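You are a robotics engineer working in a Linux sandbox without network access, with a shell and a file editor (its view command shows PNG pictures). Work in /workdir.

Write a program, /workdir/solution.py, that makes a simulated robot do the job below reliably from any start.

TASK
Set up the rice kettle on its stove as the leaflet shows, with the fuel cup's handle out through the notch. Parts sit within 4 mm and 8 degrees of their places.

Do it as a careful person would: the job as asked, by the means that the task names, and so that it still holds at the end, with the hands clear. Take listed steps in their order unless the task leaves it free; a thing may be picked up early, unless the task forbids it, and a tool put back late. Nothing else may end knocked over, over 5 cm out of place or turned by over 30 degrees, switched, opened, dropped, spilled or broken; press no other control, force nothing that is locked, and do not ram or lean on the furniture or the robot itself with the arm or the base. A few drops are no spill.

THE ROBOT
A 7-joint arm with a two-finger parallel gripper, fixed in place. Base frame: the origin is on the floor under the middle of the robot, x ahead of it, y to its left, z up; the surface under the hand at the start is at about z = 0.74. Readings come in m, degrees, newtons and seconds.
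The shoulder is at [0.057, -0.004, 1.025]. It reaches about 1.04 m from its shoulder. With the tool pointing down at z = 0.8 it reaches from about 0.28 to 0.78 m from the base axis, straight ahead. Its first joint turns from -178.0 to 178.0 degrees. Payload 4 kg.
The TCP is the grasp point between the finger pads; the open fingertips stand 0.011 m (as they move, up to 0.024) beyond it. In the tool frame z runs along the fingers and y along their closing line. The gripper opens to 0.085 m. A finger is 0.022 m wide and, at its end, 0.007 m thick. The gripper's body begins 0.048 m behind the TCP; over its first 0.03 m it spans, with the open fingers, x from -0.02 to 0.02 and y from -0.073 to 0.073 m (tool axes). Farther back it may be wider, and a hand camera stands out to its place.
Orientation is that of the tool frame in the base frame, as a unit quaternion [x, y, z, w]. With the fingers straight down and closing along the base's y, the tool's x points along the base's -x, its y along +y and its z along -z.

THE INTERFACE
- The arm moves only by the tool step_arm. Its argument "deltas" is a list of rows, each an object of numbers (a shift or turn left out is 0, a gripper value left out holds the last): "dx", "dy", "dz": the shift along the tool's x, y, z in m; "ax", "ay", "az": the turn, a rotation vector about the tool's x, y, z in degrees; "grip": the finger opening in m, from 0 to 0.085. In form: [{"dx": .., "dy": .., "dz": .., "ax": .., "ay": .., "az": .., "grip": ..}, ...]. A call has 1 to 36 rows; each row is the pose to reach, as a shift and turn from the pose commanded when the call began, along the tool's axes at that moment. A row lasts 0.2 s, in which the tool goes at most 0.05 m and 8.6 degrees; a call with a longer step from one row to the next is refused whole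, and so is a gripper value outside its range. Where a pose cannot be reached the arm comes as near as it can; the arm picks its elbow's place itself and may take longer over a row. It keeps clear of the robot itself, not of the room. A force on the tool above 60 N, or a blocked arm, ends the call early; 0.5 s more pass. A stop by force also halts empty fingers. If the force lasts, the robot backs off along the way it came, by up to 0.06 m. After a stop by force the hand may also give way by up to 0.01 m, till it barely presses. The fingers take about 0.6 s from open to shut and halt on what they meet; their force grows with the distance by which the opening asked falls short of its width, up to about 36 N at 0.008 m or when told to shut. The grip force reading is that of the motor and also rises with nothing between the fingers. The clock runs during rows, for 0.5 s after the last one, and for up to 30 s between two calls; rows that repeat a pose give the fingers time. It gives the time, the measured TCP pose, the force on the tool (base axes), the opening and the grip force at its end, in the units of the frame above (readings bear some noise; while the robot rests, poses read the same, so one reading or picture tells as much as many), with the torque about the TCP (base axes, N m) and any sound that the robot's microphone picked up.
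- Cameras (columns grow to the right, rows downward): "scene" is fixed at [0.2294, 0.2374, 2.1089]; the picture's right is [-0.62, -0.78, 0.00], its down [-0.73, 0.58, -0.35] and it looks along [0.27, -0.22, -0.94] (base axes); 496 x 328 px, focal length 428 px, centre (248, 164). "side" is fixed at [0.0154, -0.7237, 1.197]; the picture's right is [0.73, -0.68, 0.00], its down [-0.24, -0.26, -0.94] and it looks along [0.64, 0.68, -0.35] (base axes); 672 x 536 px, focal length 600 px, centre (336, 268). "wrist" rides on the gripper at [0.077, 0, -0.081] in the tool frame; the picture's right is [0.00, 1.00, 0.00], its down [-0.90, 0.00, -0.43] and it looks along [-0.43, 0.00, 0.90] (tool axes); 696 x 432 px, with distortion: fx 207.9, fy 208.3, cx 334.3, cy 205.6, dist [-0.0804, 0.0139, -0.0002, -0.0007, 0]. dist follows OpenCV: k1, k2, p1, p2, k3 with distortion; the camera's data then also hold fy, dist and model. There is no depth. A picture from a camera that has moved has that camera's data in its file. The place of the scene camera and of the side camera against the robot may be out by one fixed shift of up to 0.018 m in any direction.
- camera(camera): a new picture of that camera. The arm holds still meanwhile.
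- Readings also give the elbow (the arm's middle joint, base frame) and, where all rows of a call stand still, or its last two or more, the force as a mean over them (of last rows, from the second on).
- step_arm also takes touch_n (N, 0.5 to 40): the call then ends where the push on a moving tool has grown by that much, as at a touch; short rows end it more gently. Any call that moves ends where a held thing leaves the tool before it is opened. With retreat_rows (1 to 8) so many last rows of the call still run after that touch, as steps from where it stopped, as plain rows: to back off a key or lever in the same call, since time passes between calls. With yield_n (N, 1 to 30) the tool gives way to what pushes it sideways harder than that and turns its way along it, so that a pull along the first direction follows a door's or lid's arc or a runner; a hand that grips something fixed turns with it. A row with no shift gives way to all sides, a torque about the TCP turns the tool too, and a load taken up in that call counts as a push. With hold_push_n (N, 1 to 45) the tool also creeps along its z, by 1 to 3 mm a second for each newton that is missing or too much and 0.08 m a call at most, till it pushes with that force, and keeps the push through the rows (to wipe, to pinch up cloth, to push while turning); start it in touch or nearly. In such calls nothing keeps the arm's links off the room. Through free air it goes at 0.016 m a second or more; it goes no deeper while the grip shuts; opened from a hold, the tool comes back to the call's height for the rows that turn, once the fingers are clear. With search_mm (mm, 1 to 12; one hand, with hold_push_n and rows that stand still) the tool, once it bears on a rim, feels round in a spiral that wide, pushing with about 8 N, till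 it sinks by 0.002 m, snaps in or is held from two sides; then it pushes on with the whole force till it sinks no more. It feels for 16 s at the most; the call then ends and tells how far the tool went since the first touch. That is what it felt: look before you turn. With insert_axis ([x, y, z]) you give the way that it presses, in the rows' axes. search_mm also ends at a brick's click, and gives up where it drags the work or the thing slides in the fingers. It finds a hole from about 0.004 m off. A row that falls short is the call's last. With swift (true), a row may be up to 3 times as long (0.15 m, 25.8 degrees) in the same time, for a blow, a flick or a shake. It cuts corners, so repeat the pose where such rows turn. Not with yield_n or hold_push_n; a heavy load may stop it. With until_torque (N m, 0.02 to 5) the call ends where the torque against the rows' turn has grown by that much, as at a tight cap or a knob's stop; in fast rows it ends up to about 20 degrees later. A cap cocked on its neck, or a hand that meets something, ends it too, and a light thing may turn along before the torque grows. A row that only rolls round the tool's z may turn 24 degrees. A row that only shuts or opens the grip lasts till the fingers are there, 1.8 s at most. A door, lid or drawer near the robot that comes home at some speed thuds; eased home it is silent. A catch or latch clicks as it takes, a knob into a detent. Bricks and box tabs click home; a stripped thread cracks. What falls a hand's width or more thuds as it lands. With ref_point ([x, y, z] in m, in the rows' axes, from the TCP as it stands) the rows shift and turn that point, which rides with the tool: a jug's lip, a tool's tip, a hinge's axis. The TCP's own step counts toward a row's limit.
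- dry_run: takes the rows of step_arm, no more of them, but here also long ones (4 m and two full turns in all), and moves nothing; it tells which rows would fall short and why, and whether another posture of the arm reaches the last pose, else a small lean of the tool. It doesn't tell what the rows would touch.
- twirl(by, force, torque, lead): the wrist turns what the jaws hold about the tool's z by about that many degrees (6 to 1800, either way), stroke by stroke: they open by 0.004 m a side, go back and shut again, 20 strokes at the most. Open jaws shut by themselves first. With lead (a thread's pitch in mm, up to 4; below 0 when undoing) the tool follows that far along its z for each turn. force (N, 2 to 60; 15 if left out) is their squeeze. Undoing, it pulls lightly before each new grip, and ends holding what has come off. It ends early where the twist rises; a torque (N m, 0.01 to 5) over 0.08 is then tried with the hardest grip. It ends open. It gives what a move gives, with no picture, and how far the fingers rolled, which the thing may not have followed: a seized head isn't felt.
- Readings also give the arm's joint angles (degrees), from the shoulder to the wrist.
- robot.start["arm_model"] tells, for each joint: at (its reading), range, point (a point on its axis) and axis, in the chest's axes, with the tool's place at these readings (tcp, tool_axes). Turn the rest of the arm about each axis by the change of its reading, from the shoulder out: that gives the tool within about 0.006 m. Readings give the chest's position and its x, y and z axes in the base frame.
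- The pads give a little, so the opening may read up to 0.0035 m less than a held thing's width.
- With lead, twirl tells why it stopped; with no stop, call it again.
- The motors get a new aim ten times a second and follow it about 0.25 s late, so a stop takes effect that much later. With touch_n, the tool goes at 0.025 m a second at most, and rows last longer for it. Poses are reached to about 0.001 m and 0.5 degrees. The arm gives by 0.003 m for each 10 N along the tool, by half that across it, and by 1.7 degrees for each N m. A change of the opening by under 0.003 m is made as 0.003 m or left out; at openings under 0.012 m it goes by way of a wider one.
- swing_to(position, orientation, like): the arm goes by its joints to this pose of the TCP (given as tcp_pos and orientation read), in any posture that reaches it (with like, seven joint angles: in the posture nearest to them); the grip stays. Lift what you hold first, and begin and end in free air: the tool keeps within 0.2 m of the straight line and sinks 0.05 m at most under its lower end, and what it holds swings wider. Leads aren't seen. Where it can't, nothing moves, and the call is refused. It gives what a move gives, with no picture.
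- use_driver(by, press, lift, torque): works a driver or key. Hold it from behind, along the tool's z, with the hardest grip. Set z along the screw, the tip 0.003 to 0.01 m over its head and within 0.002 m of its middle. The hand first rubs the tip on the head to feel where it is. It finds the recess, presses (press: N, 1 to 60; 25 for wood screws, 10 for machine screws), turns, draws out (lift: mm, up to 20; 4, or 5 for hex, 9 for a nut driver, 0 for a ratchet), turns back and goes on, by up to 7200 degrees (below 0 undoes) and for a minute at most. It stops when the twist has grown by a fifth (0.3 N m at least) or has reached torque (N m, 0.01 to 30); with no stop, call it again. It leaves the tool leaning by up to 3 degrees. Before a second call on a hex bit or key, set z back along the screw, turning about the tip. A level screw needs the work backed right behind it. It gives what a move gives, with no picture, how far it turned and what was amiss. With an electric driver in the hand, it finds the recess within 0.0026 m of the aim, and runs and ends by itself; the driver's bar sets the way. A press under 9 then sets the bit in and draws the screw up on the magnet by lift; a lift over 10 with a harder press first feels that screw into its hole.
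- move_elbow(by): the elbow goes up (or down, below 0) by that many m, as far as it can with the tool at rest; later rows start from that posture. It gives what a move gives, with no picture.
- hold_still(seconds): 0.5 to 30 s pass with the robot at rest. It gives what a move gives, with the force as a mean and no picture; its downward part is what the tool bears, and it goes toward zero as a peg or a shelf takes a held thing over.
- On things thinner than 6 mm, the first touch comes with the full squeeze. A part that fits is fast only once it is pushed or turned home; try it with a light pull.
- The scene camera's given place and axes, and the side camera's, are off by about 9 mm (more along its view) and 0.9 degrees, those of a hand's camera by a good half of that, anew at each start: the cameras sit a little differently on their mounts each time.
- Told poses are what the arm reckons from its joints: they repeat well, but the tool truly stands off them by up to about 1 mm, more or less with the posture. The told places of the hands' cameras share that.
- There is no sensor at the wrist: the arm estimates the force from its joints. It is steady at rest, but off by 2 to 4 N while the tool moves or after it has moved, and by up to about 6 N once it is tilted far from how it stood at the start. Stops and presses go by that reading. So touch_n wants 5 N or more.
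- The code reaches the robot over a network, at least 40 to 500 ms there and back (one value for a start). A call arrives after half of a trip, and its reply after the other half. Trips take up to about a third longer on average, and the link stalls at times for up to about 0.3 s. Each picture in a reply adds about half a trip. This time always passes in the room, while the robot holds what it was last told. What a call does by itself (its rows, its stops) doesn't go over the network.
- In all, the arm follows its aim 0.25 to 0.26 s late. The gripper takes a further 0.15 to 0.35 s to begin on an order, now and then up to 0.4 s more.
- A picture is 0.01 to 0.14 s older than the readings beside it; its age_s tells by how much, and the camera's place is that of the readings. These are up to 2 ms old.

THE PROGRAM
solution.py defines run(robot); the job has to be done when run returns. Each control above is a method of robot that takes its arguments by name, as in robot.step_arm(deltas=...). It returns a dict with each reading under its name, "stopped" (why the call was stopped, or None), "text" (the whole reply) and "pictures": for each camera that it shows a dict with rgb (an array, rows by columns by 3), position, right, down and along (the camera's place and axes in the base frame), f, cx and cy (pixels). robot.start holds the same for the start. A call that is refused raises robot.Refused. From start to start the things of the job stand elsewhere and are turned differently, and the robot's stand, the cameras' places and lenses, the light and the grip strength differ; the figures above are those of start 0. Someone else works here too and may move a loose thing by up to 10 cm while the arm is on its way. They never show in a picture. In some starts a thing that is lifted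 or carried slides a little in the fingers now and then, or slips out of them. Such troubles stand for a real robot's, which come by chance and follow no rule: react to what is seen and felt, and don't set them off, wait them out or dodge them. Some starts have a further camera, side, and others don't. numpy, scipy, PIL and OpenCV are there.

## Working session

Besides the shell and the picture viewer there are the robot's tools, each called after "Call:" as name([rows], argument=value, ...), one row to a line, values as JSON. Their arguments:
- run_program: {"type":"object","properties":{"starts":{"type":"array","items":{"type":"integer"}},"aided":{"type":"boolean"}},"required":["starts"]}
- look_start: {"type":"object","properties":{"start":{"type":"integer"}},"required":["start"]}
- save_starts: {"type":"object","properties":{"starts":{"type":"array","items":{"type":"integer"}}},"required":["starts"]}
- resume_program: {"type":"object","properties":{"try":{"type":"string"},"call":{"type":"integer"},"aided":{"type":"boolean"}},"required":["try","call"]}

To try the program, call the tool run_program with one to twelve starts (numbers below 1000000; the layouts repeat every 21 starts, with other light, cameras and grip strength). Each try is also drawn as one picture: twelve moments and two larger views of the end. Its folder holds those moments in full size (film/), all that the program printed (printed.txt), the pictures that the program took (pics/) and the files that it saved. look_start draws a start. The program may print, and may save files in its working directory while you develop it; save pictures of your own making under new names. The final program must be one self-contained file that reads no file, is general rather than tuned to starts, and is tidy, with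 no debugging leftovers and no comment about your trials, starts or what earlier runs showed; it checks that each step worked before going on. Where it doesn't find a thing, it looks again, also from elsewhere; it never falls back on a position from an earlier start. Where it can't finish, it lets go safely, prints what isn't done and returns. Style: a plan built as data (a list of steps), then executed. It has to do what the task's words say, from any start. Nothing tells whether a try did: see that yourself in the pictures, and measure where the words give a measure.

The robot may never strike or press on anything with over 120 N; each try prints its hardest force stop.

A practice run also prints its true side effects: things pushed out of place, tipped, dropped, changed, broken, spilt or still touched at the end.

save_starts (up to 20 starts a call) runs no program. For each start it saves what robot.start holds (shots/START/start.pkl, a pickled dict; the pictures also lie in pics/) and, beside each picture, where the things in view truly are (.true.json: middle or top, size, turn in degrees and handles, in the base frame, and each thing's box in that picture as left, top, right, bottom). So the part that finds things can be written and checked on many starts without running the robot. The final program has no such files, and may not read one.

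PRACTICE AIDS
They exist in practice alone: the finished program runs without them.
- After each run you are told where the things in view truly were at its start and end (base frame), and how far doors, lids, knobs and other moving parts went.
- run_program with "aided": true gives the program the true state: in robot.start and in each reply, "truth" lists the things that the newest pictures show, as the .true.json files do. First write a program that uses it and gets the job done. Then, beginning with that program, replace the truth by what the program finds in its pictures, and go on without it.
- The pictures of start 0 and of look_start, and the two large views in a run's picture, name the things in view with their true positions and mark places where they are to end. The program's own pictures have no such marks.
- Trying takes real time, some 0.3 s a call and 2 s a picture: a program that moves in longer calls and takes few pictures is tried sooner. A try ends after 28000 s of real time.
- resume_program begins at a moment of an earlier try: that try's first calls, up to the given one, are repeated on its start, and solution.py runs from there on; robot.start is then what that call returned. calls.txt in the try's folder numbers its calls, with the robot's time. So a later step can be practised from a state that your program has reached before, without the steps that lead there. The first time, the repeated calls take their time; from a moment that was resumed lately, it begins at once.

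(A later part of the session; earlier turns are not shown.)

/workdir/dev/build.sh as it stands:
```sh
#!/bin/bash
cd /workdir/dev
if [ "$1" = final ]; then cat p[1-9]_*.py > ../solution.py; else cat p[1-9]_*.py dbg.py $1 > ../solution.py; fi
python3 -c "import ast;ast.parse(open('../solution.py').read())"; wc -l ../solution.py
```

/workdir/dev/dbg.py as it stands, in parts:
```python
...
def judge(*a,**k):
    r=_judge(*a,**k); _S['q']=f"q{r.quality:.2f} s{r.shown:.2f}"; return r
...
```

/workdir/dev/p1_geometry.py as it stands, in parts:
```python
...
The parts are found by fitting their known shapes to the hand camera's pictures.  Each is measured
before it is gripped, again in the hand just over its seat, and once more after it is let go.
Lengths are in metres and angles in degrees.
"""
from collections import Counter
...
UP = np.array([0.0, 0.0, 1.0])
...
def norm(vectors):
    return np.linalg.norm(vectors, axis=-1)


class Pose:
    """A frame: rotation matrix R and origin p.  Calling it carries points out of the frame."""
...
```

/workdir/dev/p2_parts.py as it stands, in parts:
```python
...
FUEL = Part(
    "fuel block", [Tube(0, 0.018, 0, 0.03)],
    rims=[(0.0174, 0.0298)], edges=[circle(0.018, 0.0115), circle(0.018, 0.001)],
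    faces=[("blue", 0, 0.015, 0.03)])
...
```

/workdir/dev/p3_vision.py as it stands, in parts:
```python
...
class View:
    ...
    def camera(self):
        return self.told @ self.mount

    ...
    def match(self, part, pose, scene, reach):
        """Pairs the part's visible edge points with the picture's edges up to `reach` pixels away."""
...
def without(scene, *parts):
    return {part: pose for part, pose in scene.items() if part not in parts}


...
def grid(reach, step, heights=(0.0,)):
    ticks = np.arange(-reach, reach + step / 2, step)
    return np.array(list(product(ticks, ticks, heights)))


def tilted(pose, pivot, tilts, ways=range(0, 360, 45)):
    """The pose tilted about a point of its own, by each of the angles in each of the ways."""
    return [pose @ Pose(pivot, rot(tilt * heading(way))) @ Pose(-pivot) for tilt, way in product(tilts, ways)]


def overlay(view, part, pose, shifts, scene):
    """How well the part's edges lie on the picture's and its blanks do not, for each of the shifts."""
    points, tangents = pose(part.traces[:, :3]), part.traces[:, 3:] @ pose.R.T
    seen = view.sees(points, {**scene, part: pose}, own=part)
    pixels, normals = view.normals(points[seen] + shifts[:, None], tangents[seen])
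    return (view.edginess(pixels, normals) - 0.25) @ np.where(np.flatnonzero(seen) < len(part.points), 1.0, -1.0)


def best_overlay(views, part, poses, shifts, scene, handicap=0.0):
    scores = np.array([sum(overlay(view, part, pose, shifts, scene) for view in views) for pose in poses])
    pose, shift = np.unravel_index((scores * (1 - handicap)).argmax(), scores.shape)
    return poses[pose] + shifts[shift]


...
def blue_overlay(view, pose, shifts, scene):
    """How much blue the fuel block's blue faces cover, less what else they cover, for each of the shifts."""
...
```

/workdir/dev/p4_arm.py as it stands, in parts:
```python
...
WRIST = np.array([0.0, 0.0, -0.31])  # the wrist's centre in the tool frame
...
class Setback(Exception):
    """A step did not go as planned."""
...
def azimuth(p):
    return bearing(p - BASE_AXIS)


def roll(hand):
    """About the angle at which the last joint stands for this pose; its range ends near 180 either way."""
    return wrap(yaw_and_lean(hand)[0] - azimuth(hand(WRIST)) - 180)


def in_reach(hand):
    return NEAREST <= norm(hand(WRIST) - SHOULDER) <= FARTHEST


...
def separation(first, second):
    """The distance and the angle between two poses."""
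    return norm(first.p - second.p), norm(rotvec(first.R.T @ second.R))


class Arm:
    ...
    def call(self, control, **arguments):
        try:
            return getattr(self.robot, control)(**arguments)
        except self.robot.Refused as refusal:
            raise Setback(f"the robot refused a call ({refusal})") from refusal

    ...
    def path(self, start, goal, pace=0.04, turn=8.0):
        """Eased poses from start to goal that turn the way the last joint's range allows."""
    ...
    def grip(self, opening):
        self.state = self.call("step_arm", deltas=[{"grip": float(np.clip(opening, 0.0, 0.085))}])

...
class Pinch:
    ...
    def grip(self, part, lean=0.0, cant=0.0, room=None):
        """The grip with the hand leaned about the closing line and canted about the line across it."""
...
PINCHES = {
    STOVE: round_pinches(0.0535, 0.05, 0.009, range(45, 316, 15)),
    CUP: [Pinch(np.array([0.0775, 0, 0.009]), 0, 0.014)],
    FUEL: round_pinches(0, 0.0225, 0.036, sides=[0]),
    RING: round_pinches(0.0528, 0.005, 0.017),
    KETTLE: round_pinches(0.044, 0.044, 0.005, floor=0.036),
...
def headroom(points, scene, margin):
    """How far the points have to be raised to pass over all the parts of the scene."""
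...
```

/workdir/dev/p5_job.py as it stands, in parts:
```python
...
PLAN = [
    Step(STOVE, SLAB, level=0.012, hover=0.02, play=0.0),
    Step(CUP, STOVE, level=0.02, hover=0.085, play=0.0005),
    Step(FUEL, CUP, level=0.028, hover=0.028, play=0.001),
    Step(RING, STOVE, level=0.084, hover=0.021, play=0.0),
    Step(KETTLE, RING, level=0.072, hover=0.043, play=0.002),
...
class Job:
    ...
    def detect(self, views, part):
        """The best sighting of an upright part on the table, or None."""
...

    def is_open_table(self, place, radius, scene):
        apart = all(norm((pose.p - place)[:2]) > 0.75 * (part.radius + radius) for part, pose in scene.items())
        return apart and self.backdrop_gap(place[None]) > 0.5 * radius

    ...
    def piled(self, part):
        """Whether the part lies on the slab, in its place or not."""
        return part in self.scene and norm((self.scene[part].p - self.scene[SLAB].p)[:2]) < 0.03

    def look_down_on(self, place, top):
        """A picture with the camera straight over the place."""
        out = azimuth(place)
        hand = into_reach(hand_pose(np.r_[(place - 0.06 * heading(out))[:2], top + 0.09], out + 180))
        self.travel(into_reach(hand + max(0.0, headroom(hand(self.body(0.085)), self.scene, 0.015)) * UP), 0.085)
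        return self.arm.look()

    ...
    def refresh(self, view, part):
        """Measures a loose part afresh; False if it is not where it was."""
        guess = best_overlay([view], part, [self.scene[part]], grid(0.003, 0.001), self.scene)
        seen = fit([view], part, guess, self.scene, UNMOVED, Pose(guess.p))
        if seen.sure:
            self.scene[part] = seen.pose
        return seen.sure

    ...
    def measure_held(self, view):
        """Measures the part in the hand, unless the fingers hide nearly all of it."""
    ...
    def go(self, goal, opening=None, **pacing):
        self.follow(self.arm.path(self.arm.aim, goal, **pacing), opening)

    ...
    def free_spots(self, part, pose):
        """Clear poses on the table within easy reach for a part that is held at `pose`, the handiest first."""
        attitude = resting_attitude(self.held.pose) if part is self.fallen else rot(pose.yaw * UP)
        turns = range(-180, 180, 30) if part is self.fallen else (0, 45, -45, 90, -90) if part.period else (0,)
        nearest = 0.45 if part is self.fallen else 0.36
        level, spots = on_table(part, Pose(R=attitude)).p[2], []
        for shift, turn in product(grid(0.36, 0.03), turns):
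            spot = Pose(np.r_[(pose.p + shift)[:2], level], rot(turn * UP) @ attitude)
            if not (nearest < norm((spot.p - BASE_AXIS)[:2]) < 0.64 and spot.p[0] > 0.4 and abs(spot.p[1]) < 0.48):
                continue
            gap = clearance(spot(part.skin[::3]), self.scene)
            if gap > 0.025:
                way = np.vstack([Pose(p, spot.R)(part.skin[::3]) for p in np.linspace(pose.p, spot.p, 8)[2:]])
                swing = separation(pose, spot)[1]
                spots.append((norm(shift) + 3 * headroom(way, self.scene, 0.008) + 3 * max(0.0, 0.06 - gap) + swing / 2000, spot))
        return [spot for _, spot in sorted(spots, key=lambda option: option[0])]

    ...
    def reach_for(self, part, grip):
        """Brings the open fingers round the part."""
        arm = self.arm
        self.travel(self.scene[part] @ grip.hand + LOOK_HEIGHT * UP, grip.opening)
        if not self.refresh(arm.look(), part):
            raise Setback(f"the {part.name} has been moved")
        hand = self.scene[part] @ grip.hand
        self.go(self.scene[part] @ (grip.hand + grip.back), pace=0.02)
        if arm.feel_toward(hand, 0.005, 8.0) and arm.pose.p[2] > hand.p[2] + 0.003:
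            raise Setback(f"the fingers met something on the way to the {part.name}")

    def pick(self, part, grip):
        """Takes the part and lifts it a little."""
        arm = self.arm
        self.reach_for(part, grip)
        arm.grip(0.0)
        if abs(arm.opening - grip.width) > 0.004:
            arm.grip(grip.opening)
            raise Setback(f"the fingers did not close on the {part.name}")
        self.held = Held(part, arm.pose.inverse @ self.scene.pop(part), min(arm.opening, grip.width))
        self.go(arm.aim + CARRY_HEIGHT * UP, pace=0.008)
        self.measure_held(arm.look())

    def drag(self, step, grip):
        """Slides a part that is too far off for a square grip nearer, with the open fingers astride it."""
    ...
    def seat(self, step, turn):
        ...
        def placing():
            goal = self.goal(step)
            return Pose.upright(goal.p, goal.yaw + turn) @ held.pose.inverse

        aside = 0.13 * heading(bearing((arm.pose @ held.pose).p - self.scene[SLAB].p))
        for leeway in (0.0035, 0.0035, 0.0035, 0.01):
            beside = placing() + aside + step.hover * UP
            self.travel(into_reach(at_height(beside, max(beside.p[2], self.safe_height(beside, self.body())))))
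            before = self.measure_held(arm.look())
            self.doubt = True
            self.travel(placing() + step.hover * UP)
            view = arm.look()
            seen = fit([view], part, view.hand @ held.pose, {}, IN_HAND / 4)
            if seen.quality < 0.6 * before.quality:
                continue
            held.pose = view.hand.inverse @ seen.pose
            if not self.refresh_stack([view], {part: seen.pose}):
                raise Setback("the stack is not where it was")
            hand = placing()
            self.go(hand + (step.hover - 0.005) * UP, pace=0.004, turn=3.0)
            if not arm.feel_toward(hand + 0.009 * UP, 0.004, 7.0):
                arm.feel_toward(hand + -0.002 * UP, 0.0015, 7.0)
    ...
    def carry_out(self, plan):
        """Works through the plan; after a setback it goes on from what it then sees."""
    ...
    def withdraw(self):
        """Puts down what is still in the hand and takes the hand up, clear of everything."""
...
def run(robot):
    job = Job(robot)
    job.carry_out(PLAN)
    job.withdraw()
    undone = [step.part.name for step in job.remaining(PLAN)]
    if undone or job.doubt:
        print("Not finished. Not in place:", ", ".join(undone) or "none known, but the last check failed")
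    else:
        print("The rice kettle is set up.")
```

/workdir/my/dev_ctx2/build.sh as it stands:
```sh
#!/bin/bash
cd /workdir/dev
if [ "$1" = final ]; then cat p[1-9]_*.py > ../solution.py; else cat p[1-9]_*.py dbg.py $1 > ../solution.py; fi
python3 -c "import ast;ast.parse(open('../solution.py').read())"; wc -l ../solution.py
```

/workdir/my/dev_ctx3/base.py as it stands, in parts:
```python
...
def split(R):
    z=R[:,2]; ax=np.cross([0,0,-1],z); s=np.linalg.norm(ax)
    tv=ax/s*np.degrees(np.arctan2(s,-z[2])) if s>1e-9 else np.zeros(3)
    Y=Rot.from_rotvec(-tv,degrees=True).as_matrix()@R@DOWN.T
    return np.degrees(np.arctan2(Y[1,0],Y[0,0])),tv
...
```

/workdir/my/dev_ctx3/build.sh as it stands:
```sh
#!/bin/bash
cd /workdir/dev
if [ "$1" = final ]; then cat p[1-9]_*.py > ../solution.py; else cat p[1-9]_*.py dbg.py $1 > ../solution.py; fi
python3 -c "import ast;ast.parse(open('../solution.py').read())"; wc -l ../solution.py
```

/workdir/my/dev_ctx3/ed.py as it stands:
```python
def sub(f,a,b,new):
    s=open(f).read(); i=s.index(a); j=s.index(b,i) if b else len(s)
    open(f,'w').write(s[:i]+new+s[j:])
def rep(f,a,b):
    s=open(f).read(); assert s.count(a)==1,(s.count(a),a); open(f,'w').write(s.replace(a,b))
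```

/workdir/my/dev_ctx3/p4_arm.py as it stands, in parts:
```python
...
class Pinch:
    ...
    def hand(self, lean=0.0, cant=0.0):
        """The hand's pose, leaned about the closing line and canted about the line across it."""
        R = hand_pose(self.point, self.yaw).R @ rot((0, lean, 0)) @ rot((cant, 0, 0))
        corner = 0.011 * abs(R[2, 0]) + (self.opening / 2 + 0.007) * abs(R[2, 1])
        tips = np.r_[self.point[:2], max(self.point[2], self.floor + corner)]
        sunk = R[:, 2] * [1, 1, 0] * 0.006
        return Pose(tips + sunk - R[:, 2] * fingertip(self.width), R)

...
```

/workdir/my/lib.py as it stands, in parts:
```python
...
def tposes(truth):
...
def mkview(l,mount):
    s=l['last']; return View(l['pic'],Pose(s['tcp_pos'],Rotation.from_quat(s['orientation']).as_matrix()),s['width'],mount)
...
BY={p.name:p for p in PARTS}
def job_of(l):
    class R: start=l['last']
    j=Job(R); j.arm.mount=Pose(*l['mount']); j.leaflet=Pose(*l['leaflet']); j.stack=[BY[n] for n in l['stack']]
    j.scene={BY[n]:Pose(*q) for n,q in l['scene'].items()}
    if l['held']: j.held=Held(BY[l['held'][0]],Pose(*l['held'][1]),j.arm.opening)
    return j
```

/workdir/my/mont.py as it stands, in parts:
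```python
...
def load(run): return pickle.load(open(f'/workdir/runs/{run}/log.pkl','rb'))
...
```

```bash
cd /workdir/dev; mkdir -p ../my/dev_ctx4; cp p*.py dbg.py ../my/dev_ctx4/
python3 - <<'E'
from ed import *
f='p5_job.py'
rep(f,'''    def is_open_table(self, place, radius, scene):''','''    def follow_moved(self, view):
        """Follows the loose parts that the picture shows to have been moved; True if there are any."""
        in_hand = {self.held.part: view.hand @ self.held.pose} if self.held else {}
        moved = False
        for part, pose in without(self.scene, self.fallen).items():
            if self.piled(part) or pose.tilt > 1 or norm(pose.p - view.camera.p) > 0.45:
                continue
            scene = {**self.scene, **in_hand}
            there = judge([view], part, best_overlay([view], part, [pose], grid(0.004, 0.001), scene), scene)
            found = self.detect([view], part) if there.shown > 0.25 and there.quality < 0.22 else None
            if found and found.quality > 0.45 and 0.004 < norm(found.pose.p - pose.p) < 0.12:
                self.scene[part], moved = found.pose, True
        return moved

    def look(self):
        view = self.arm.look()
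        self.follow_moved(view)
        return view

    def is_open_table(self, place, radius, scene):''')
rep(f,'''self.scene, 0.015)) * UP), 0.085)
        return self.arm.look()''','''self.scene, 0.015)) * UP), 0.085)
        return self.look()''')
rep(f,'''        if not self.refresh(arm.look(), part):
            raise Setback(f"the {part.name} has been moved")''','''        view = arm.look()
        if self.follow_moved(view) or not self.refresh(view, part):
            raise Setback(f"the {part.name} or a part near it has been moved")''')
rep(f,'''        self.measure_held(arm.look())

    def drag''','''        self.measure_held(self.look())

    def drag''')
rep(f,'before = self.measure_held(arm.look())','before = self.measure_held(self.look())')
E
cat > ../my/e7.py <<'E'
import sys,time,os
from lib import *
from sh import belief
n=0;tt=0
for d in sorted(sum((glob.glob(f'/workdir/runs/{p}*') for p in sys.argv[1:]),[])):
    run=os.path.basename(d); L=load(run)
    for i,l in enumerate(L):
        if not l['stack'] or 'survey' in l['tag']: continue
        j=job_of(l); v=mkview(l,j.arm.mount); T=tposes(l['truth'])
        if l['tag'].startswith('recover:'): j.fallen=BY[l['tag'].split('/')[0].split(':')[1]]
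        b=dict(j.scene); t0=time.process_time(); m=j.follow_moved(v); tt+=time.process_time()-t0; n+=1
        for p in b:
            if j.piled(p) or p is j.fallen: continue
            e0=norm((T[p].p-b[p].p)[:2])*1e3 if p in T else -1; e1=norm((T[p].p-j.scene[p].p)[:2])*1e3 if p in T else -1
            if j.scene[p] is not b[p] or e0>12: print(run,i,l['tag'][:30],p.name,'FOLLOWED' if j.scene[p] is not b[p] else 'stale',round(e0),round(e1),'d',round(norm(b[p].p-v.camera.p),2))
print(n,tt/n)
E
cd ../my; python3 e7.py 039
```

```text
039_start40 17 advance:fuel cup/locate fuel cup FOLLOWED 63 1 d 0.2
039_start44 27 advance:fuel block/locate fuel block FOLLOWED 61 1 d 0.2
039_start45 24 advance:fuel block/locate kettle stale 98 98 d 0.4
039_start45 25 advance:fuel block/pick kettle stale 98 98 d 0.38
039_start45 26 advance:fuel block/pick kettle stale 98 98 d 0.36
039_start45 27 recover:fuel block/trace kettle FOLLOWED 98 1 d 0.25
039_start45 28 recover:fuel block/trace kettle FOLLOWED 98 1 d 0.26
039_start45 29 recover:fuel block/trace kettle FOLLOWED 98 1 d 0.34
039_start45 30 recover:fuel block/trace kettle stale 98 98 d 0.33
039_start45 31 recover:fuel block/trace kettle FOLLOWED 98 1 d 0.29
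039_start45 32 recover:fuel block/trace kettle FOLLOWED 98 1 d 0.27
039_start45 33 advance:fuel block/locate kettle FOLLOWED 98 0 d 0.28
039_start45 34 advance:fuel block/pick kettle FOLLOWED 98 1 d 0.25
039_start45 35 advance:fuel block/pick kettle FOLLOWED 98 1 d 0.21
039_start45 36 recover:fuel block/trace kettle FOLLOWED 98 1 d 0.32
039_start45 37 recover:fuel block/trace kettle FOLLOWED 98 1 d 0.28
039_start45 38 recover:fuel block/trace kettle FOLLOWED 98 1 d 0.27
039_start45 39 advance:fuel block/locate kettle FOLLOWED 98 1 d 0.29
039_start45 40 advance:fuel block/pick kettle stale 98 98 d 0.33
039_start45 41 advance:fuel block/pick kettle stale 98 98 d 0.3
039_start45 42 advance:fuel block/seat kettle stale 98 98 d 0.21
039_start45 43 advance:fuel block/seat kettle stale 98 98 d 0.27
039_start45 44 inspect kettle FOLLOWED 98 2 d 0.32
039_start45 45 inspect kettle FOLLOWED 98 2 d 0.37
039_start45 46 advance:ring/locate kettle stale 98 98 d 0.55
039_start45 47 advance:ring/pick kettle stale 98 98 d 0.45
039_start45 48 advance:ring/pick kettle stale 98 98 d 0.44
039_start45 49 advance:ring/seat kettle stale 98 98 d 0.33
039_start45 50 advance:ring/seat kettle stale 98 98 d 0.28
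039_start45 51 inspect kettle FOLLOWED 98 2 d 0.44
039_start45 52 inspect kettle FOLLOWED 98 2 d 0.38
039_start45 53 advance:kettle/locate kettle stale 98 98 d 0.26
719 0.020270812549374205
```

```bash
cd /workdir/my; cat sh.py | head -30; python3 sh.py 039_start45 2 1 - 42 53 30 41; grep -n "kettle" ../runs/039_start45/trace.txt | head -20 | cut -c1-170
```

```text
# usage: sh.py run cols scale box idx...   draws truth (green) and the program's belief (red) 
import sys
from lib import *
BY={p.name:p for p in PARTS}
def belief(l):
    sc={BY[n]:Pose(*q) for n,q in l['scene'].items()}
    v=mkview(l,Pose(*l['mount']))
    if l['held']: sc[BY[l['held'][0]]]=v.hand@Pose(*l['held'][1])
    return v,sc
if __name__=='__main__':
    run,cols,sc,box=sys.argv[1],int(sys.argv[2]),int(sys.argv[3]),sys.argv[4]
    box=tuple(map(int,box.split(','))) if ',' in box else None
    L=load(run); ims=[]; labs=[]
    for a in sys.argv[5:]:
        raw=a.endswith('r'); l=L[int(a.rstrip('r'))]; v,s=belief(l)
        ims.append(draw(v,{} if raw else s,sc,box=box)); labs.append(a)
    mont(ims,'o.png',cols,labels=labs)
15: 19    39s     kettle [0.4957 -0.1100 0.7400 y0.8 t0.0]
117:174   325s   pic 53 advance:kettle/locate
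118:176   328s   pic 54 advance:kettle/locate/search/survey
119:178   332s   pic 55 advance:kettle/locate/search/survey
120:180   334s   pic 56 advance:kettle/locate/search/survey
121:182   338s   pic 57 advance:kettle/locate/search/survey
129:182   338s     kettle [0.5884 -0.1441 0.7400 y-1.8 t0.0]
131:184   346s   pic 58 advance:kettle/locate
132:184   346s locate kettle [0.5877 -0.1436 0.7400 y-2.1 t0.0] err [-0.3 -0.6 -0. ] q0.72 s0.99
133:186   349s   pic 59 advance:kettle/pick
134:186   349s refresh True kettle [0.5879 -0.1437 0.7400 y-2.1 t0.0] err [-0.1 -0.7 -0. ] q0.75 s0.74
135:191   357s   pic 60 advance:kettle/pick
137:191   357s pick kettle J [-27, 45, -12, 81, 10, 55, -5] lean 0
138:193   360s   pic 61 advance:kettle/seat
140:196   365s   pic 62 advance:kettle/seat
142:199   371s seated kettle [-0.   0.3 -0.3] [-0.7, -1.2, 3.0]
146:208   383s sits kettle True [-0.4  0.1  0. ] tilt 0.0 turn 0.0 q0.77 s0.90  err [-0.2 -0.3 -0.4]
```

View /workdir/my/o.png

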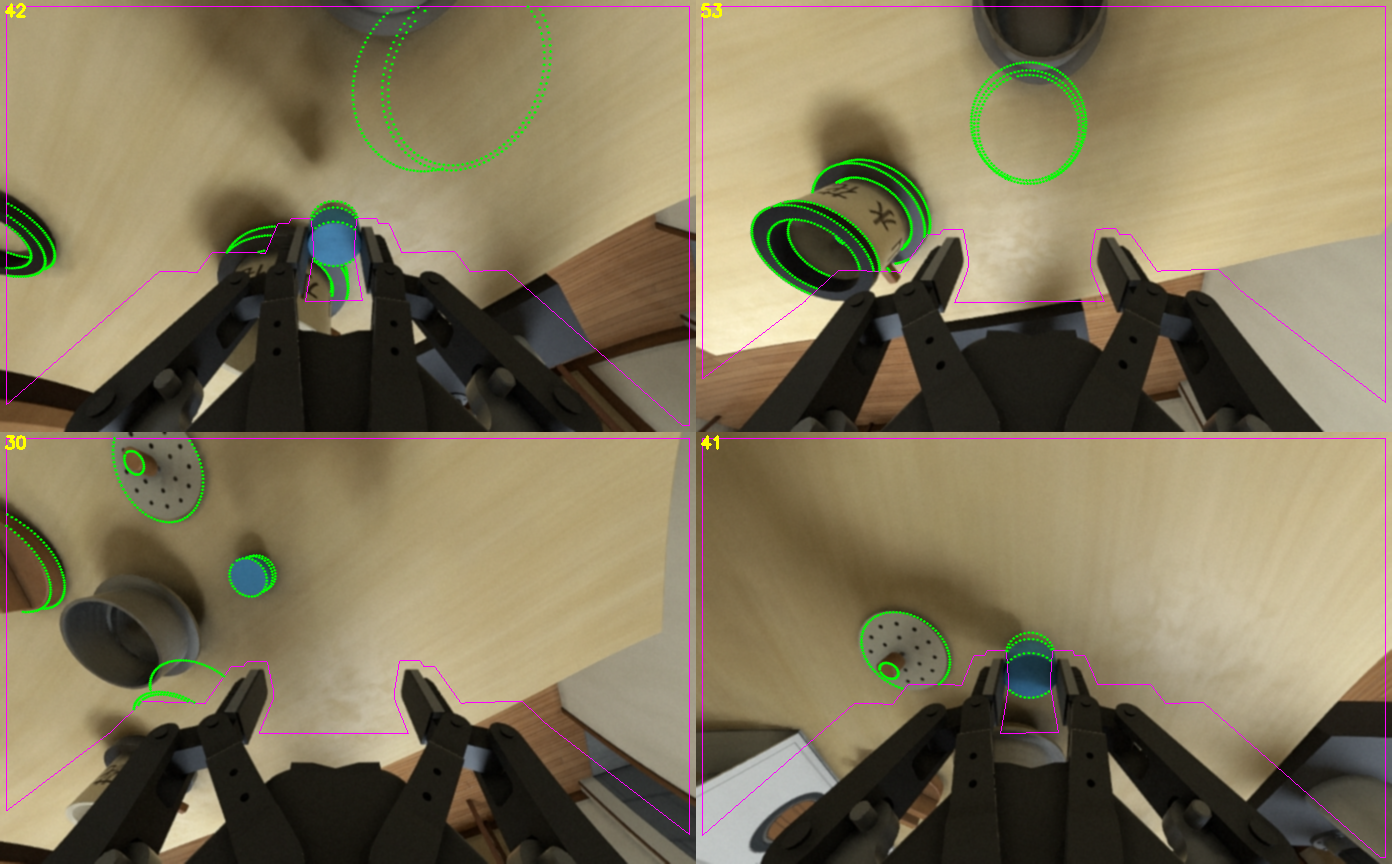

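```bash
cd /workdir/dev; awk 'length>120{print FILENAME":"FNR": "length": "$0}' p*.py; ./build.sh final; python3 -m pyflakes ../solution.py 2>&1 | head; python3 - <<'E'
import ast,re
src=open('/workdir/solution.py').read(); t=ast.parse(src)
names=[n.name for n in ast.walk(t) if isinstance(n,(ast.FunctionDef,ast.ClassDef))]+[x.id for n in t.body if isinstance(n,ast.Assign) for x in n.targets if isinstance(x,ast.Name)]
print([n for n in names if len(re.findall(r'\b'+n+r'\b',src))<2])
E
```

```text
p3_vision.py:4: 126: TABLE_GRID = np.stack(np.meshgrid(np.arange(0.2, 1.02, CELL), np.arange(-0.7, 0.78, CELL), [0.0], indexing="ij"), -1)[:, :, 0]
p3_vision.py:255: 123:     poses = [pose + np.sin(np.radians(pose.tilt)) * part.radius * UP for pose in tilted(seated, np.zeros(3), (3.5, 7, 11))]
p3_vision.py:293: 124:     places.sort(key=lambda place: -sum(overlay(view, part, Pose(place), grid(0.002, 0.002), scene) for view in views).max())
p3_vision.py:317: 121:     return np.vstack([face, face + 0.03 * UP, side]), np.vstack([0 * face - UP, 0 * face + UP, side * [1, 1, 0] / 0.018])
p3_vision.py:332: 124:         return sum(blue_overlay(view, pose, shifts, scene) + 2 * overlay(view, FUEL, pose, shifts, scene) for view in views)
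p4_arm.py:141: 129:         self.state = self.call("swing_to", position=hand.p.tolist(), orientation=Rotation.from_matrix(hand.R).as_quat().tolist(),
p5_job.py:230: 125:         matches = [(pose, view.match(part, pose, {**scene, **group}, 1.5)) for view in views for part, pose in group.items()]
p5_job.py:371: 124:         if not (in_reach(hand) and in_reach(hand + rise * UP) and abs(roll(hand)) < 158 - 50 * sideways and outward < 0.62):
p5_job.py:416: 131:             options = [(abs(lean) / 5, pinch.grip(part, lean, room=0.012)) for lean, pinch in product((0, 10, -10), PINCHES[part])]
p5_job.py:438: 130:                 spots.append((norm(shift) + 3 * headroom(way, self.scene, 0.008) + 3 * max(0.0, 0.06 - gap) + swing / 2000, spot))
p5_job.py:538: 123:         """Finds a fallen part.  The fuel block is taken off the stack and turned until it is seen to stand on its foot."""
1545 ../solution.py
python3.13: No module named pyflakes
['run', '__call__', '__matmul__', '__add__', '__post_init__']
```

```bash
cd /workdir/dev; python3 - <<'E'
from ed import *
f='p3_vision.py'
rep(f,'''TABLE_GRID = np.stack(np.meshgrid(np.arange(0.2, 1.02, CELL), np.arange(-0.7, 0.78, CELL), [0.0], indexing="ij"), -1)[:, :, 0]''',
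'''TABLE_GRID = np.moveaxis(np.mgrid[0.2:1.02:CELL, -0.7:0.78:CELL, 0:1], 0, -1)[:, :, 0]''')
rep(f,'''    poses = [pose + np.sin(np.radians(pose.tilt)) * part.radius * UP for pose in tilted(seated, np.zeros(3), (3.5, 7, 11))]
''','''    poses = tilted(seated, np.zeros(3), (3.5, 7, 11))
    poses = [pose + np.sin(np.radians(pose.tilt)) * part.radius * UP for pose in poses]
''')
rep(f,'''    places.sort(key=lambda place: -sum(overlay(view, part, Pose(place), grid(0.002, 0.002), scene) for view in views).max())
''','''    shifts = grid(0.002, 0.002)
    places.sort(key=lambda place: -sum(overlay(view, part, Pose(place), shifts, scene) for view in views).max())
''')
rep(f,'''    return np.vstack([face, face + 0.03 * UP, side]), np.vstack([0 * face - UP, 0 * face + UP, side * [1, 1, 0] / 0.018])
''','''    normals = np.vstack([0 * face - UP, 0 * face + UP, side * [1, 1, 0] / 0.018])
    return np.vstack([face, face + 0.03 * UP, side]), normals
''')
rep(f,'''        return sum(blue_overlay(view, pose, shifts, scene) + 2 * overlay(view, FUEL, pose, shifts, scene) for view in views)
''','''        return sum(blue_overlay(view, pose, shifts, scene) + 2 * overlay(view, FUEL, pose, shifts, scene)
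                   for view in views)
''')
f='p4_arm.py'
rep(f,'''        self.state = self.call("swing_to", position=hand.p.tolist(), orientation=Rotation.from_matrix(hand.R).as_quat().tolist(),
                               like=[float(azimuth(hand(WRIST))), 20.0, 0.0, 80.0, 0.0, 80.0, float(roll(hand))])
''','''        orientation = Rotation.from_matrix(hand.R).as_quat().tolist()
        posture = [float(azimuth(hand(WRIST))), 20.0, 0.0, 80.0, 0.0, 80.0, float(roll(hand))]
        self.state = self.call("swing_to", position=hand.p.tolist(), orientation=orientation, like=posture)
''')
f='p5_job.py'
rep(f,'''        matches = [(pose, view.match(part, pose, {**scene, **group}, 1.5)) for view in views for part, pose in group.items()]
''','''        matches = [(pose, view.match(part, pose, {**scene, **group}, 1.5))
                   for view in views for part, pose in group.items()]
''')
rep(f,'''        if not (in_reach(hand) and in_reach(hand + rise * UP) and abs(roll(hand)) < 158 - 50 * sideways and outward < 0.62):
            return np.inf
''','''        within_joints = abs(roll(hand)) < 158 - 50 * sideways and outward < 0.62
        if not (within_joints and in_reach(hand) and in_reach(hand + rise * UP)):
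            return np.inf
''')
rep(f,'''            options = [(abs(lean) / 5, pinch.grip(part, lean, room=0.012)) for lean, pinch in product((0, 10, -10), PINCHES[part])]
''','''            options = [(abs(lean) / 5, pinch.grip(part, lean, room=0.012))
                       for lean, pinch in product((0, 10, -10), PINCHES[part])]
''')
rep(f,'''                swing = separation(pose, spot)[1]
                spots.append((norm(shift) + 3 * headroom(way, self.scene, 0.008) + 3 * max(0.0, 0.06 - gap) + swing / 2000, spot))
''','''                effort = norm(shift) + 3 * headroom(way, self.scene, 0.008) + separation(pose, spot)[1] / 2000
                spots.append((effort + 3 * max(0.0, 0.06 - gap), spot))
''')
rep(f,'''"""Finds a fallen part.  The fuel block is taken off the stack and turned until it is seen to stand on its foot."""''',
'''"""Finds a fallen part.  The fuel block is brought to the table and turned until it stands on its foot."""''')
rep(f,'''    job.carry_out(PLAN)
    job.withdraw()
''','''    try:
        job.carry_out(PLAN)
    finally:
        job.withdraw()
''')
f='p1_geometry.py'
rep(f,'''before it is gripped, again in the hand just over its seat, and once more after it is let go.
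''','''before it is gripped, again in the hand just over its seat, and once more after it is let go.
A part that has been moved, has slipped or does not sit right is found again and placed afresh.
''')
E
python3 - <<'E'
import numpy as np
CELL=.0025
a=np.stack(np.meshgrid(np.arange(0.2, 1.02, CELL), np.arange(-0.7, 0.78, CELL), [0.0], indexing="ij"), -1)[:, :, 0]
b=np.moveaxis(np.mgrid[0.2:1.02:CELL, -0.7:0.78:CELL, 0:1], 0, -1)[:, :, 0]
print(a.shape,b.shape,b.dtype,np.abs(a-b).max())
E
awk 'length>120{print FILENAME":"FNR": "length}' p*.py; ./build.sh
```

```text
(328, 592, 3) (328, 592, 3) float64 3.1530333899354446e-14
1652 ../solution.py
```

Call:
run_program(starts=[46,47,48,49,50,51,52,54,55,56,57,58], aided=true)

```text
start 46: the program ran to its end; ended at 429 s after 219 calls; force stops 0; side effects: none; picture: runs/040_start46/film.png
truly, at the start (base frame, m): round stove slab middle [0.734, 0.003, 0.749], turned -101.0 degrees; clay stove middle [0.427, 0.035, 0.78], turned -83.0 degrees; iron fuel cup middle [0.447, 0.269, 0.753], turned -130.0 degrees; blue fuel block middle [0.678, -0.174, 0.755], turned 105.0 degrees; iron stove ring middle [0.697, 0.237, 0.749], turned 153.0 degrees; flanged rice kettle middle [0.521, -0.168, 0.776], turned 80.0 degrees; steamer insert middle [0.71, -0.318, 0.755], turned 89.0 degrees; wooden kettle lid middle [0.831, -0.3, 0.761], turned -105.0 degrees
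truly, at the end (base frame, m): round stove slab middle [0.734, 0.003, 0.749], turned -101.0 degrees; clay stove middle [0.734, 0.004, 0.792], turned -91.0 degrees; iron fuel cup middle [0.699, 0.004, 0.773], turned -90.0 degrees; blue fuel block middle [0.733, 0.004, 0.783], turned 120.0 degrees; iron stove ring middle [0.735, 0.005, 0.833], turned 136.0 degrees; flanged rice kettle middle [0.734, 0.004, 0.848], turned 93.0 degrees; steamer insert middle [0.733, 0.003, 0.861], turned 117.0 degrees; wooden kettle lid middle [0.734, 0.003, 0.899], turned -90.0 degrees; leaflet middle [1.001, 0.081, 0.873], turned -90.0 degrees
The rice kettle is set up.

start 47: the program ran to its end; ended at 439 s after 228 calls; force stops 0; side effects: none; picture: runs/040_start47/film.png
truly, at the start (base frame, m): round stove slab middle [0.524, -0.016, 0.749], turned 74.0 degrees; clay stove middle [0.445, 0.179, 0.78], turned 167.0 degrees; iron fuel cup middle [0.577, 0.361, 0.753], turned 5.0 degrees; blue fuel block middle [0.341, -0.069, 0.755], turned 171.0 degrees; iron stove ring middle [0.643, 0.176, 0.749], turned -172.0 degrees; flanged rice kettle middle [0.616, -0.198, 0.776], turned -91.0 degrees; steamer insert middle [0.634, -0.395, 0.755], turned 99.0 degrees; wooden kettle lid middle [0.746, -0.048, 0.761], turned -46.0 degrees
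truly, at the end (base frame, m): round stove slab middle [0.524, -0.016, 0.749], turned 74.0 degrees; clay stove middle [0.524, -0.016, 0.792], turned -89.0 degrees; iron fuel cup middle [0.489, -0.017, 0.773], turned -89.0 degrees; blue fuel block middle [0.525, -0.017, 0.783], turned -176.0 degrees; iron stove ring middle [0.524, -0.016, 0.833], turned 178.0 degrees; flanged rice kettle middle [0.525, -0.016, 0.848], turned -77.0 degrees; steamer insert middle [0.524, -0.017, 0.861], turned 130.0 degrees; wooden kettle lid middle [0.525, -0.017, 0.899], turned -89.0 degrees
Setback: the lid slipped out of the fingers.
The rice kettle is set up.

start 48: the program ran to its end; ended at 413 s after 229 calls; force stops 0; side effects: none; picture: runs/040_start48/film.png
truly, at the start (base frame, m): round stove slab middle [0.579, 0.0, 0.749], turned -90.0 degrees; clay stove middle [0.442, 0.183, 0.78], turned -164.0 degrees; iron fuel cup middle [0.508, 0.359, 0.753], turned 9.0 degrees; blue fuel block middle [0.596, -0.338, 0.755], turned -162.0 degrees; iron stove ring middle [0.732, 0.263, 0.749], turned 4.0 degrees; flanged rice kettle middle [0.392, -0.209, 0.776], turned -5.0 degrees; steamer insert middle [0.718, -0.325, 0.755], turned 121.0 degrees; wooden kettle lid middle [0.682, -0.164, 0.761], turned -70.0 degrees
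truly, at the end (base frame, m): round stove slab middle [0.579, 0.0, 0.749], turned -90.0 degrees; clay stove middle [0.579, 0.001, 0.792], turned -94.0 degrees; iron fuel cup middle [0.544, 0.003, 0.773], turned -94.0 degrees; blue fuel block middle [0.579, 0.0, 0.783], turned -134.0 degrees; iron stove ring middle [0.579, 0.002, 0.833], turned -18.0 degrees; flanged rice kettle middle [0.578, 0.0, 0.848], turned 23.0 degrees; steamer insert middle [0.578, 0.0, 0.861], turned 150.0 degrees; wooden kettle lid middle [0.578, 0.0, 0.899], turned -94.0 degrees
Setback: the fingers did not close on the fuel block.
The rice kettle is set up.

start 49: the program ran to its end; ended at 394 s after 224 calls; force stops 0; side effects: none; picture: runs/040_start49/film.png
truly, at the start (base frame, m): round stove slab middle [0.64, 0.088, 0.749], turned 106.0 degrees; clay stove middle [0.393, 0.155, 0.78], turned 120.0 degrees; iron fuel cup middle [0.571, 0.385, 0.753], turned -46.0 degrees; blue fuel block middle [0.582, -0.193, 0.755], turned 43.0 degrees; iron stove ring middle [0.737, 0.369, 0.749], turned -80.0 degrees; flanged rice kettle middle [0.604, -0.088, 0.776], turned -177.0 degrees; steamer insert middle [0.533, -0.364, 0.755], turned 153.0 degrees; wooden kettle lid middle [0.754, -0.09, 0.761], turned -108.0 degrees
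truly, at the end (base frame, m): round stove slab middle [0.64, 0.088, 0.749], turned 106.0 degrees; clay stove middle [0.641, 0.088, 0.792], turned -91.0 degrees; iron fuel cup middle [0.606, 0.089, 0.773], turned -90.0 degrees; blue fuel block middle [0.641, 0.088, 0.783], turned 71.0 degrees; iron stove ring middle [0.64, 0.088, 0.833], turned -96.0 degrees; flanged rice kettle middle [0.641, 0.088, 0.848], turned -162.0 degrees; steamer insert middle [0.641, 0.089, 0.861], turned -163.0 degrees; wooden kettle lid middle [0.642, 0.088, 0.899], turned -92.0 degrees; leaflet middle [0.941, 0.114, 0.873], turned -90.0 degrees
The rice kettle is set up.

start 50: the program ran to its end; ended at 415 s after 232 calls; force stops 0; side effects: none; picture: runs/040_start50/film.png
truly, at the start (base frame, m): round stove slab middle [0.678, 0.099, 0.749], turned -171.0 degrees; clay stove middle [0.45, 0.315, 0.78], turned 85.0 degrees; iron fuel cup middle [0.671, 0.45, 0.753], turned 73.0 degrees; blue fuel block middle [0.737, -0.216, 0.755], turned 62.0 degrees; iron stove ring middle [0.677, 0.29, 0.749], turned -65.0 degrees; flanged rice kettle middle [0.486, -0.207, 0.776], turned -170.0 degrees; steamer insert middle [0.415, -0.023, 0.755], turned 70.0 degrees; wooden kettle lid middle [0.63, -0.117, 0.761], turned 96.0 degrees
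truly, at the end (base frame, m): round stove slab middle [0.678, 0.099, 0.749], turned -171.0 degrees; clay stove middle [0.677, 0.098, 0.792], turned -94.0 degrees; iron fuel cup middle [0.642, 0.101, 0.773], turned -94.0 degrees; blue fuel block middle [0.679, 0.099, 0.783], turned 89.0 degrees; iron stove ring middle [0.676, 0.098, 0.833], turned -83.0 degrees; flanged rice kettle middle [0.677, 0.099, 0.848], turned -131.0 degrees; steamer insert middle [0.678, 0.098, 0.861], turned 83.0 degrees; wooden kettle lid middle [0.678, 0.098, 0.899], turned 86.0 degrees; leaflet middle [0.946, 0.072, 0.873], turned -91.0 degrees
The rice kettle is set up.

start 51: the program ran to its end; ended at 422 s after 230 calls; force stops 0; side effects: none; picture: runs/040_start51/film.png
truly, at the start (base frame, m): round stove slab middle [0.498, -0.043, 0.749], turned -12.0 degrees; clay stove middle [0.454, 0.133, 0.78], turned 90.0 degrees; iron fuel cup middle [0.541, 0.321, 0.753], turned 128.0 degrees; blue fuel block middle [0.589, -0.404, 0.755], turned 30.0 degrees; iron stove ring middle [0.761, 0.203, 0.749], turned -52.0 degrees; flanged rice kettle middle [0.405, -0.247, 0.776], turned 69.0 degrees; steamer insert middle [0.688, -0.025, 0.755], turned 30.0 degrees; wooden kettle lid middle [0.728, -0.405, 0.761], turned 68.0 degrees
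truly, at the end (base frame, m): round stove slab middle [0.498, -0.043, 0.749], turned -12.0 degrees; clay stove middle [0.498, -0.043, 0.792], turned -94.0 degrees; iron fuel cup middle [0.464, -0.041, 0.773], turned -93.0 degrees; blue fuel block middle [0.498, -0.043, 0.783], turned 55.0 degrees; iron stove ring middle [0.498, -0.043, 0.833], turned -67.0 degrees; flanged rice kettle middle [0.498, -0.043, 0.848], turned 94.0 degrees; steamer insert middle [0.499, -0.044, 0.861], turned 27.0 degrees; wooden kettle lid middle [0.498, -0.043, 0.899], turned 87.0 degrees
The rice kettle is set up.

start 52: the program ran to its end; ended at 484 s after 274 calls; force stops 0; side effects: none; picture: runs/040_start52/film.png
truly, at the start (base frame, m): round stove slab middle [0.539, -0.018, 0.749], turned -111.0 degrees; clay stove middle [0.503, 0.179, 0.78], turned 113.0 degrees; iron fuel cup middle [0.552, 0.373, 0.753], turned 116.0 degrees; blue fuel block middle [0.698, -0.462, 0.755], turned -167.0 degrees; iron stove ring middle [0.751, 0.064, 0.749], turned -176.0 degrees; flanged rice kettle middle [0.544, -0.215, 0.776], turned 84.0 degrees; steamer insert middle [0.611, -0.348, 0.755], turned 92.0 degrees; wooden kettle lid middle [0.789, -0.302, 0.761], turned 33.0 degrees
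truly, at the end (base frame, m): round stove slab middle [0.539, -0.018, 0.749], turned -111.0 degrees; clay stove middle [0.539, -0.018, 0.792], turned -92.0 degrees; iron fuel cup middle [0.504, -0.017, 0.773], turned -91.0 degrees; blue fuel block middle [0.54, -0.018, 0.783], turned -125.0 degrees; iron stove ring middle [0.539, -0.018, 0.833], turned 172.0 degrees; flanged rice kettle middle [0.539, -0.017, 0.848], turned 98.0 degrees; steamer insert middle [0.539, -0.018, 0.861], turned 119.0 degrees; wooden kettle lid middle [0.538, -0.018, 0.899], turned 88.0 degrees
Setback: the fuel cup slipped out of the fingers.
The rice kettle is set up.

start 54: the program ran to its end; ended at 416 s after 233 calls; force stops 0; side effects: none; picture: runs/040_start54/film.png
truly, at the start (base frame, m): round stove slab middle [0.633, 0.166, 0.749], turned 10.0 degrees; clay stove middle [0.54, 0.362, 0.78], turned 103.0 degrees; iron fuel cup middle [0.435, 0.586, 0.753], turned 175.0 degrees; blue fuel block middle [0.426, -0.216, 0.755], turned 107.0 degrees; iron stove ring middle [0.715, 0.441, 0.749], turned 119.0 degrees; flanged rice kettle middle [0.572, -0.035, 0.776], turned 128.0 degrees; steamer insert middle [0.649, -0.246, 0.755], turned -19.0 degrees; wooden kettle lid middle [0.758, -0.043, 0.761], turned -121.0 degrees
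truly, at the end (base frame, m): round stove slab middle [0.633, 0.166, 0.749], turned 10.0 degrees; clay stove middle [0.633, 0.165, 0.792], turned -88.0 degrees; iron fuel cup middle [0.598, 0.164, 0.773], turned -87.0 degrees; blue fuel block middle [0.633, 0.167, 0.783], turned 154.0 degrees; iron stove ring middle [0.633, 0.166, 0.833], turned 93.0 degrees; flanged rice kettle middle [0.633, 0.166, 0.848], turned 147.0 degrees; steamer insert middle [0.633, 0.167, 0.861], turned 13.0 degrees; wooden kettle lid middle [0.632, 0.166, 0.899], turned -87.0 degrees; leaflet middle [0.949, 0.148, 0.873], turned -88.0 degrees
The rice kettle is set up.

start 55: the program ran to its end; ended at 371 s after 218 calls; force stops 0; side effects: none; picture: runs/040_start55/film.png
truly, at the start (base frame, m): round stove slab middle [0.517, -0.029, 0.749], turned 79.0 degrees; clay stove middle [0.544, 0.185, 0.78], turned -59.0 degrees; iron fuel cup middle [0.602, 0.341, 0.753], turned 61.0 degrees; blue fuel block middle [0.517, -0.339, 0.755], turned 174.0 degrees; iron stove ring middle [0.724, 0.088, 0.749], turned -177.0 degrees; flanged rice kettle middle [0.505, -0.234, 0.776], turned 175.0 degrees; steamer insert middle [0.7, -0.335, 0.755], turned 62.0 degrees; wooden kettle lid middle [0.701, -0.115, 0.761], turned 96.0 degrees
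truly, at the end (base frame, m): round stove slab middle [0.517, -0.029, 0.749], turned 79.0 degrees; clay stove middle [0.517, -0.029, 0.792], turned -89.0 degrees; iron fuel cup middle [0.483, -0.03, 0.773], turned -89.0 degrees; blue fuel block middle [0.518, -0.029, 0.783], turned -156.0 degrees; iron stove ring middle [0.516, -0.029, 0.833], turned 168.0 degrees; flanged rice kettle middle [0.518, -0.028, 0.848], turned -156.0 degrees; steamer insert middle [0.519, -0.029, 0.861], turned 92.0 degrees; wooden kettle lid middle [0.518, -0.028, 0.899], turned 91.0 degrees
The rice kettle is set up.

start 56: the program ran to its end; ended at 464 s after 232 calls; force stops 0; side effects: none; picture: runs/040_start56/film.png
truly, at the start (base frame, m): round stove slab middle [0.681, 0.068, 0.749], turned 1.0 degrees; clay stove middle [0.452, 0.102, 0.78], turned 87.0 degrees; iron fuel cup middle [0.643, 0.434, 0.753], turned 94.0 degrees; blue fuel block middle [0.539, -0.338, 0.755], turned 110.0 degrees; iron stove ring middle [0.629, 0.269, 0.749], turned -110.0 degrees; flanged rice kettle middle [0.562, -0.184, 0.776], turned 105.0 degrees; steamer insert middle [0.713, -0.349, 0.755], turned -179.0 degrees; wooden kettle lid middle [0.708, -0.168, 0.761], turned -5.0 degrees
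truly, at the end (base frame, m): round stove slab middle [0.681, 0.068, 0.749], turned 1.0 degrees; clay stove middle [0.68, 0.067, 0.792], turned -93.0 degrees; iron fuel cup middle [0.645, 0.068, 0.773], turned -92.0 degrees; blue fuel block middle [0.681, 0.067, 0.783], turned 154.0 degrees; iron stove ring middle [0.68, 0.066, 0.833], turned -127.0 degrees; flanged rice kettle middle [0.68, 0.067, 0.848], turned 134.0 degrees; steamer insert middle [0.681, 0.067, 0.861], turned -137.0 degrees; wooden kettle lid middle [0.681, 0.067, 0.899], turned 87.0 degrees; leaflet middle [0.956, 0.073, 0.873], turned -91.0 degrees
The rice kettle is set up.

start 57: the program ran to its end; ended at 391 s after 214 calls; force stops 0; side effects: none; picture: runs/040_start57/film.png
truly, at the start (base frame, m): round stove slab middle [0.565, 0.158, 0.749], turned 179.0 degrees; clay stove middle [0.436, 0.341, 0.78], turned 18.0 degrees; iron fuel cup middle [0.398, 0.508, 0.753], turned -162.0 degrees; blue fuel block middle [0.544, 0.003, 0.755], turned -116.0 degrees; iron stove ring middle [0.734, 0.405, 0.749], turned 94.0 degrees; flanged rice kettle middle [0.405, 0.031, 0.776], turned -87.0 degrees; steamer insert middle [0.518, -0.209, 0.755], turned 169.0 degrees; wooden kettle lid middle [0.712, -0.098, 0.761], turned 59.0 degrees
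truly, at the end (base frame, m): round stove slab middle [0.565, 0.158, 0.749], turned 179.0 degrees; clay stove middle [0.565, 0.158, 0.792], turned -89.0 degrees; iron fuel cup middle [0.53, 0.157, 0.773], turned -87.0 degrees; blue fuel block middle [0.566, 0.159, 0.783], turned -100.0 degrees; iron stove ring middle [0.565, 0.157, 0.833], turned 79.0 degrees; flanged rice kettle middle [0.565, 0.158, 0.848], turned -68.0 degrees; steamer insert middle [0.565, 0.159, 0.861], turned -143.0 degrees; wooden kettle lid middle [0.565, 0.159, 0.899], turned 91.0 degrees
The rice kettle is set up.

start 58: the program ran to its end; ended at 462 s after 250 calls; force stops 0; side effects: none; picture: runs/040_start58/film.png
truly, at the start (base frame, m): round stove slab middle [0.53, -0.035, 0.749], turned -90.0 degrees; clay stove middle [0.75, 0.009, 0.78], turned 2.0 degrees; iron fuel cup middle [0.607, 0.285, 0.753], turned -64.0 degrees; blue fuel block middle [0.507, -0.393, 0.755], turned -180.0 degrees; iron stove ring middle [0.55, 0.144, 0.749], turned -174.0 degrees; flanged rice kettle middle [0.496, -0.25, 0.776], turned 81.0 degrees; steamer insert middle [0.697, -0.431, 0.755], turned 85.0 degrees; wooden kettle lid middle [0.698, -0.235, 0.761], turned 44.0 degrees
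truly, at the end (base frame, m): round stove slab middle [0.53, -0.035, 0.749], turned -90.0 degrees; clay stove middle [0.529, -0.035, 0.792], turned -93.0 degrees; iron fuel cup middle [0.494, -0.033, 0.773], turned -93.0 degrees; blue fuel block middle [0.53, -0.035, 0.783], turned -137.0 degrees; iron stove ring middle [0.529, -0.034, 0.833], turned 168.0 degrees; flanged rice kettle middle [0.53, -0.034, 0.848], turned 105.0 degrees; steamer insert middle [0.531, -0.034, 0.861], turned 131.0 degrees; wooden kettle lid middle [0.53, -0.034, 0.899], turned 87.0 degrees
Setback: the fingers met something on the way to the ring.
Setback: the steamer slipped out of the fingers.
Setback: the steamer slipped out of the fingers.
The rice kettle is set up.
```

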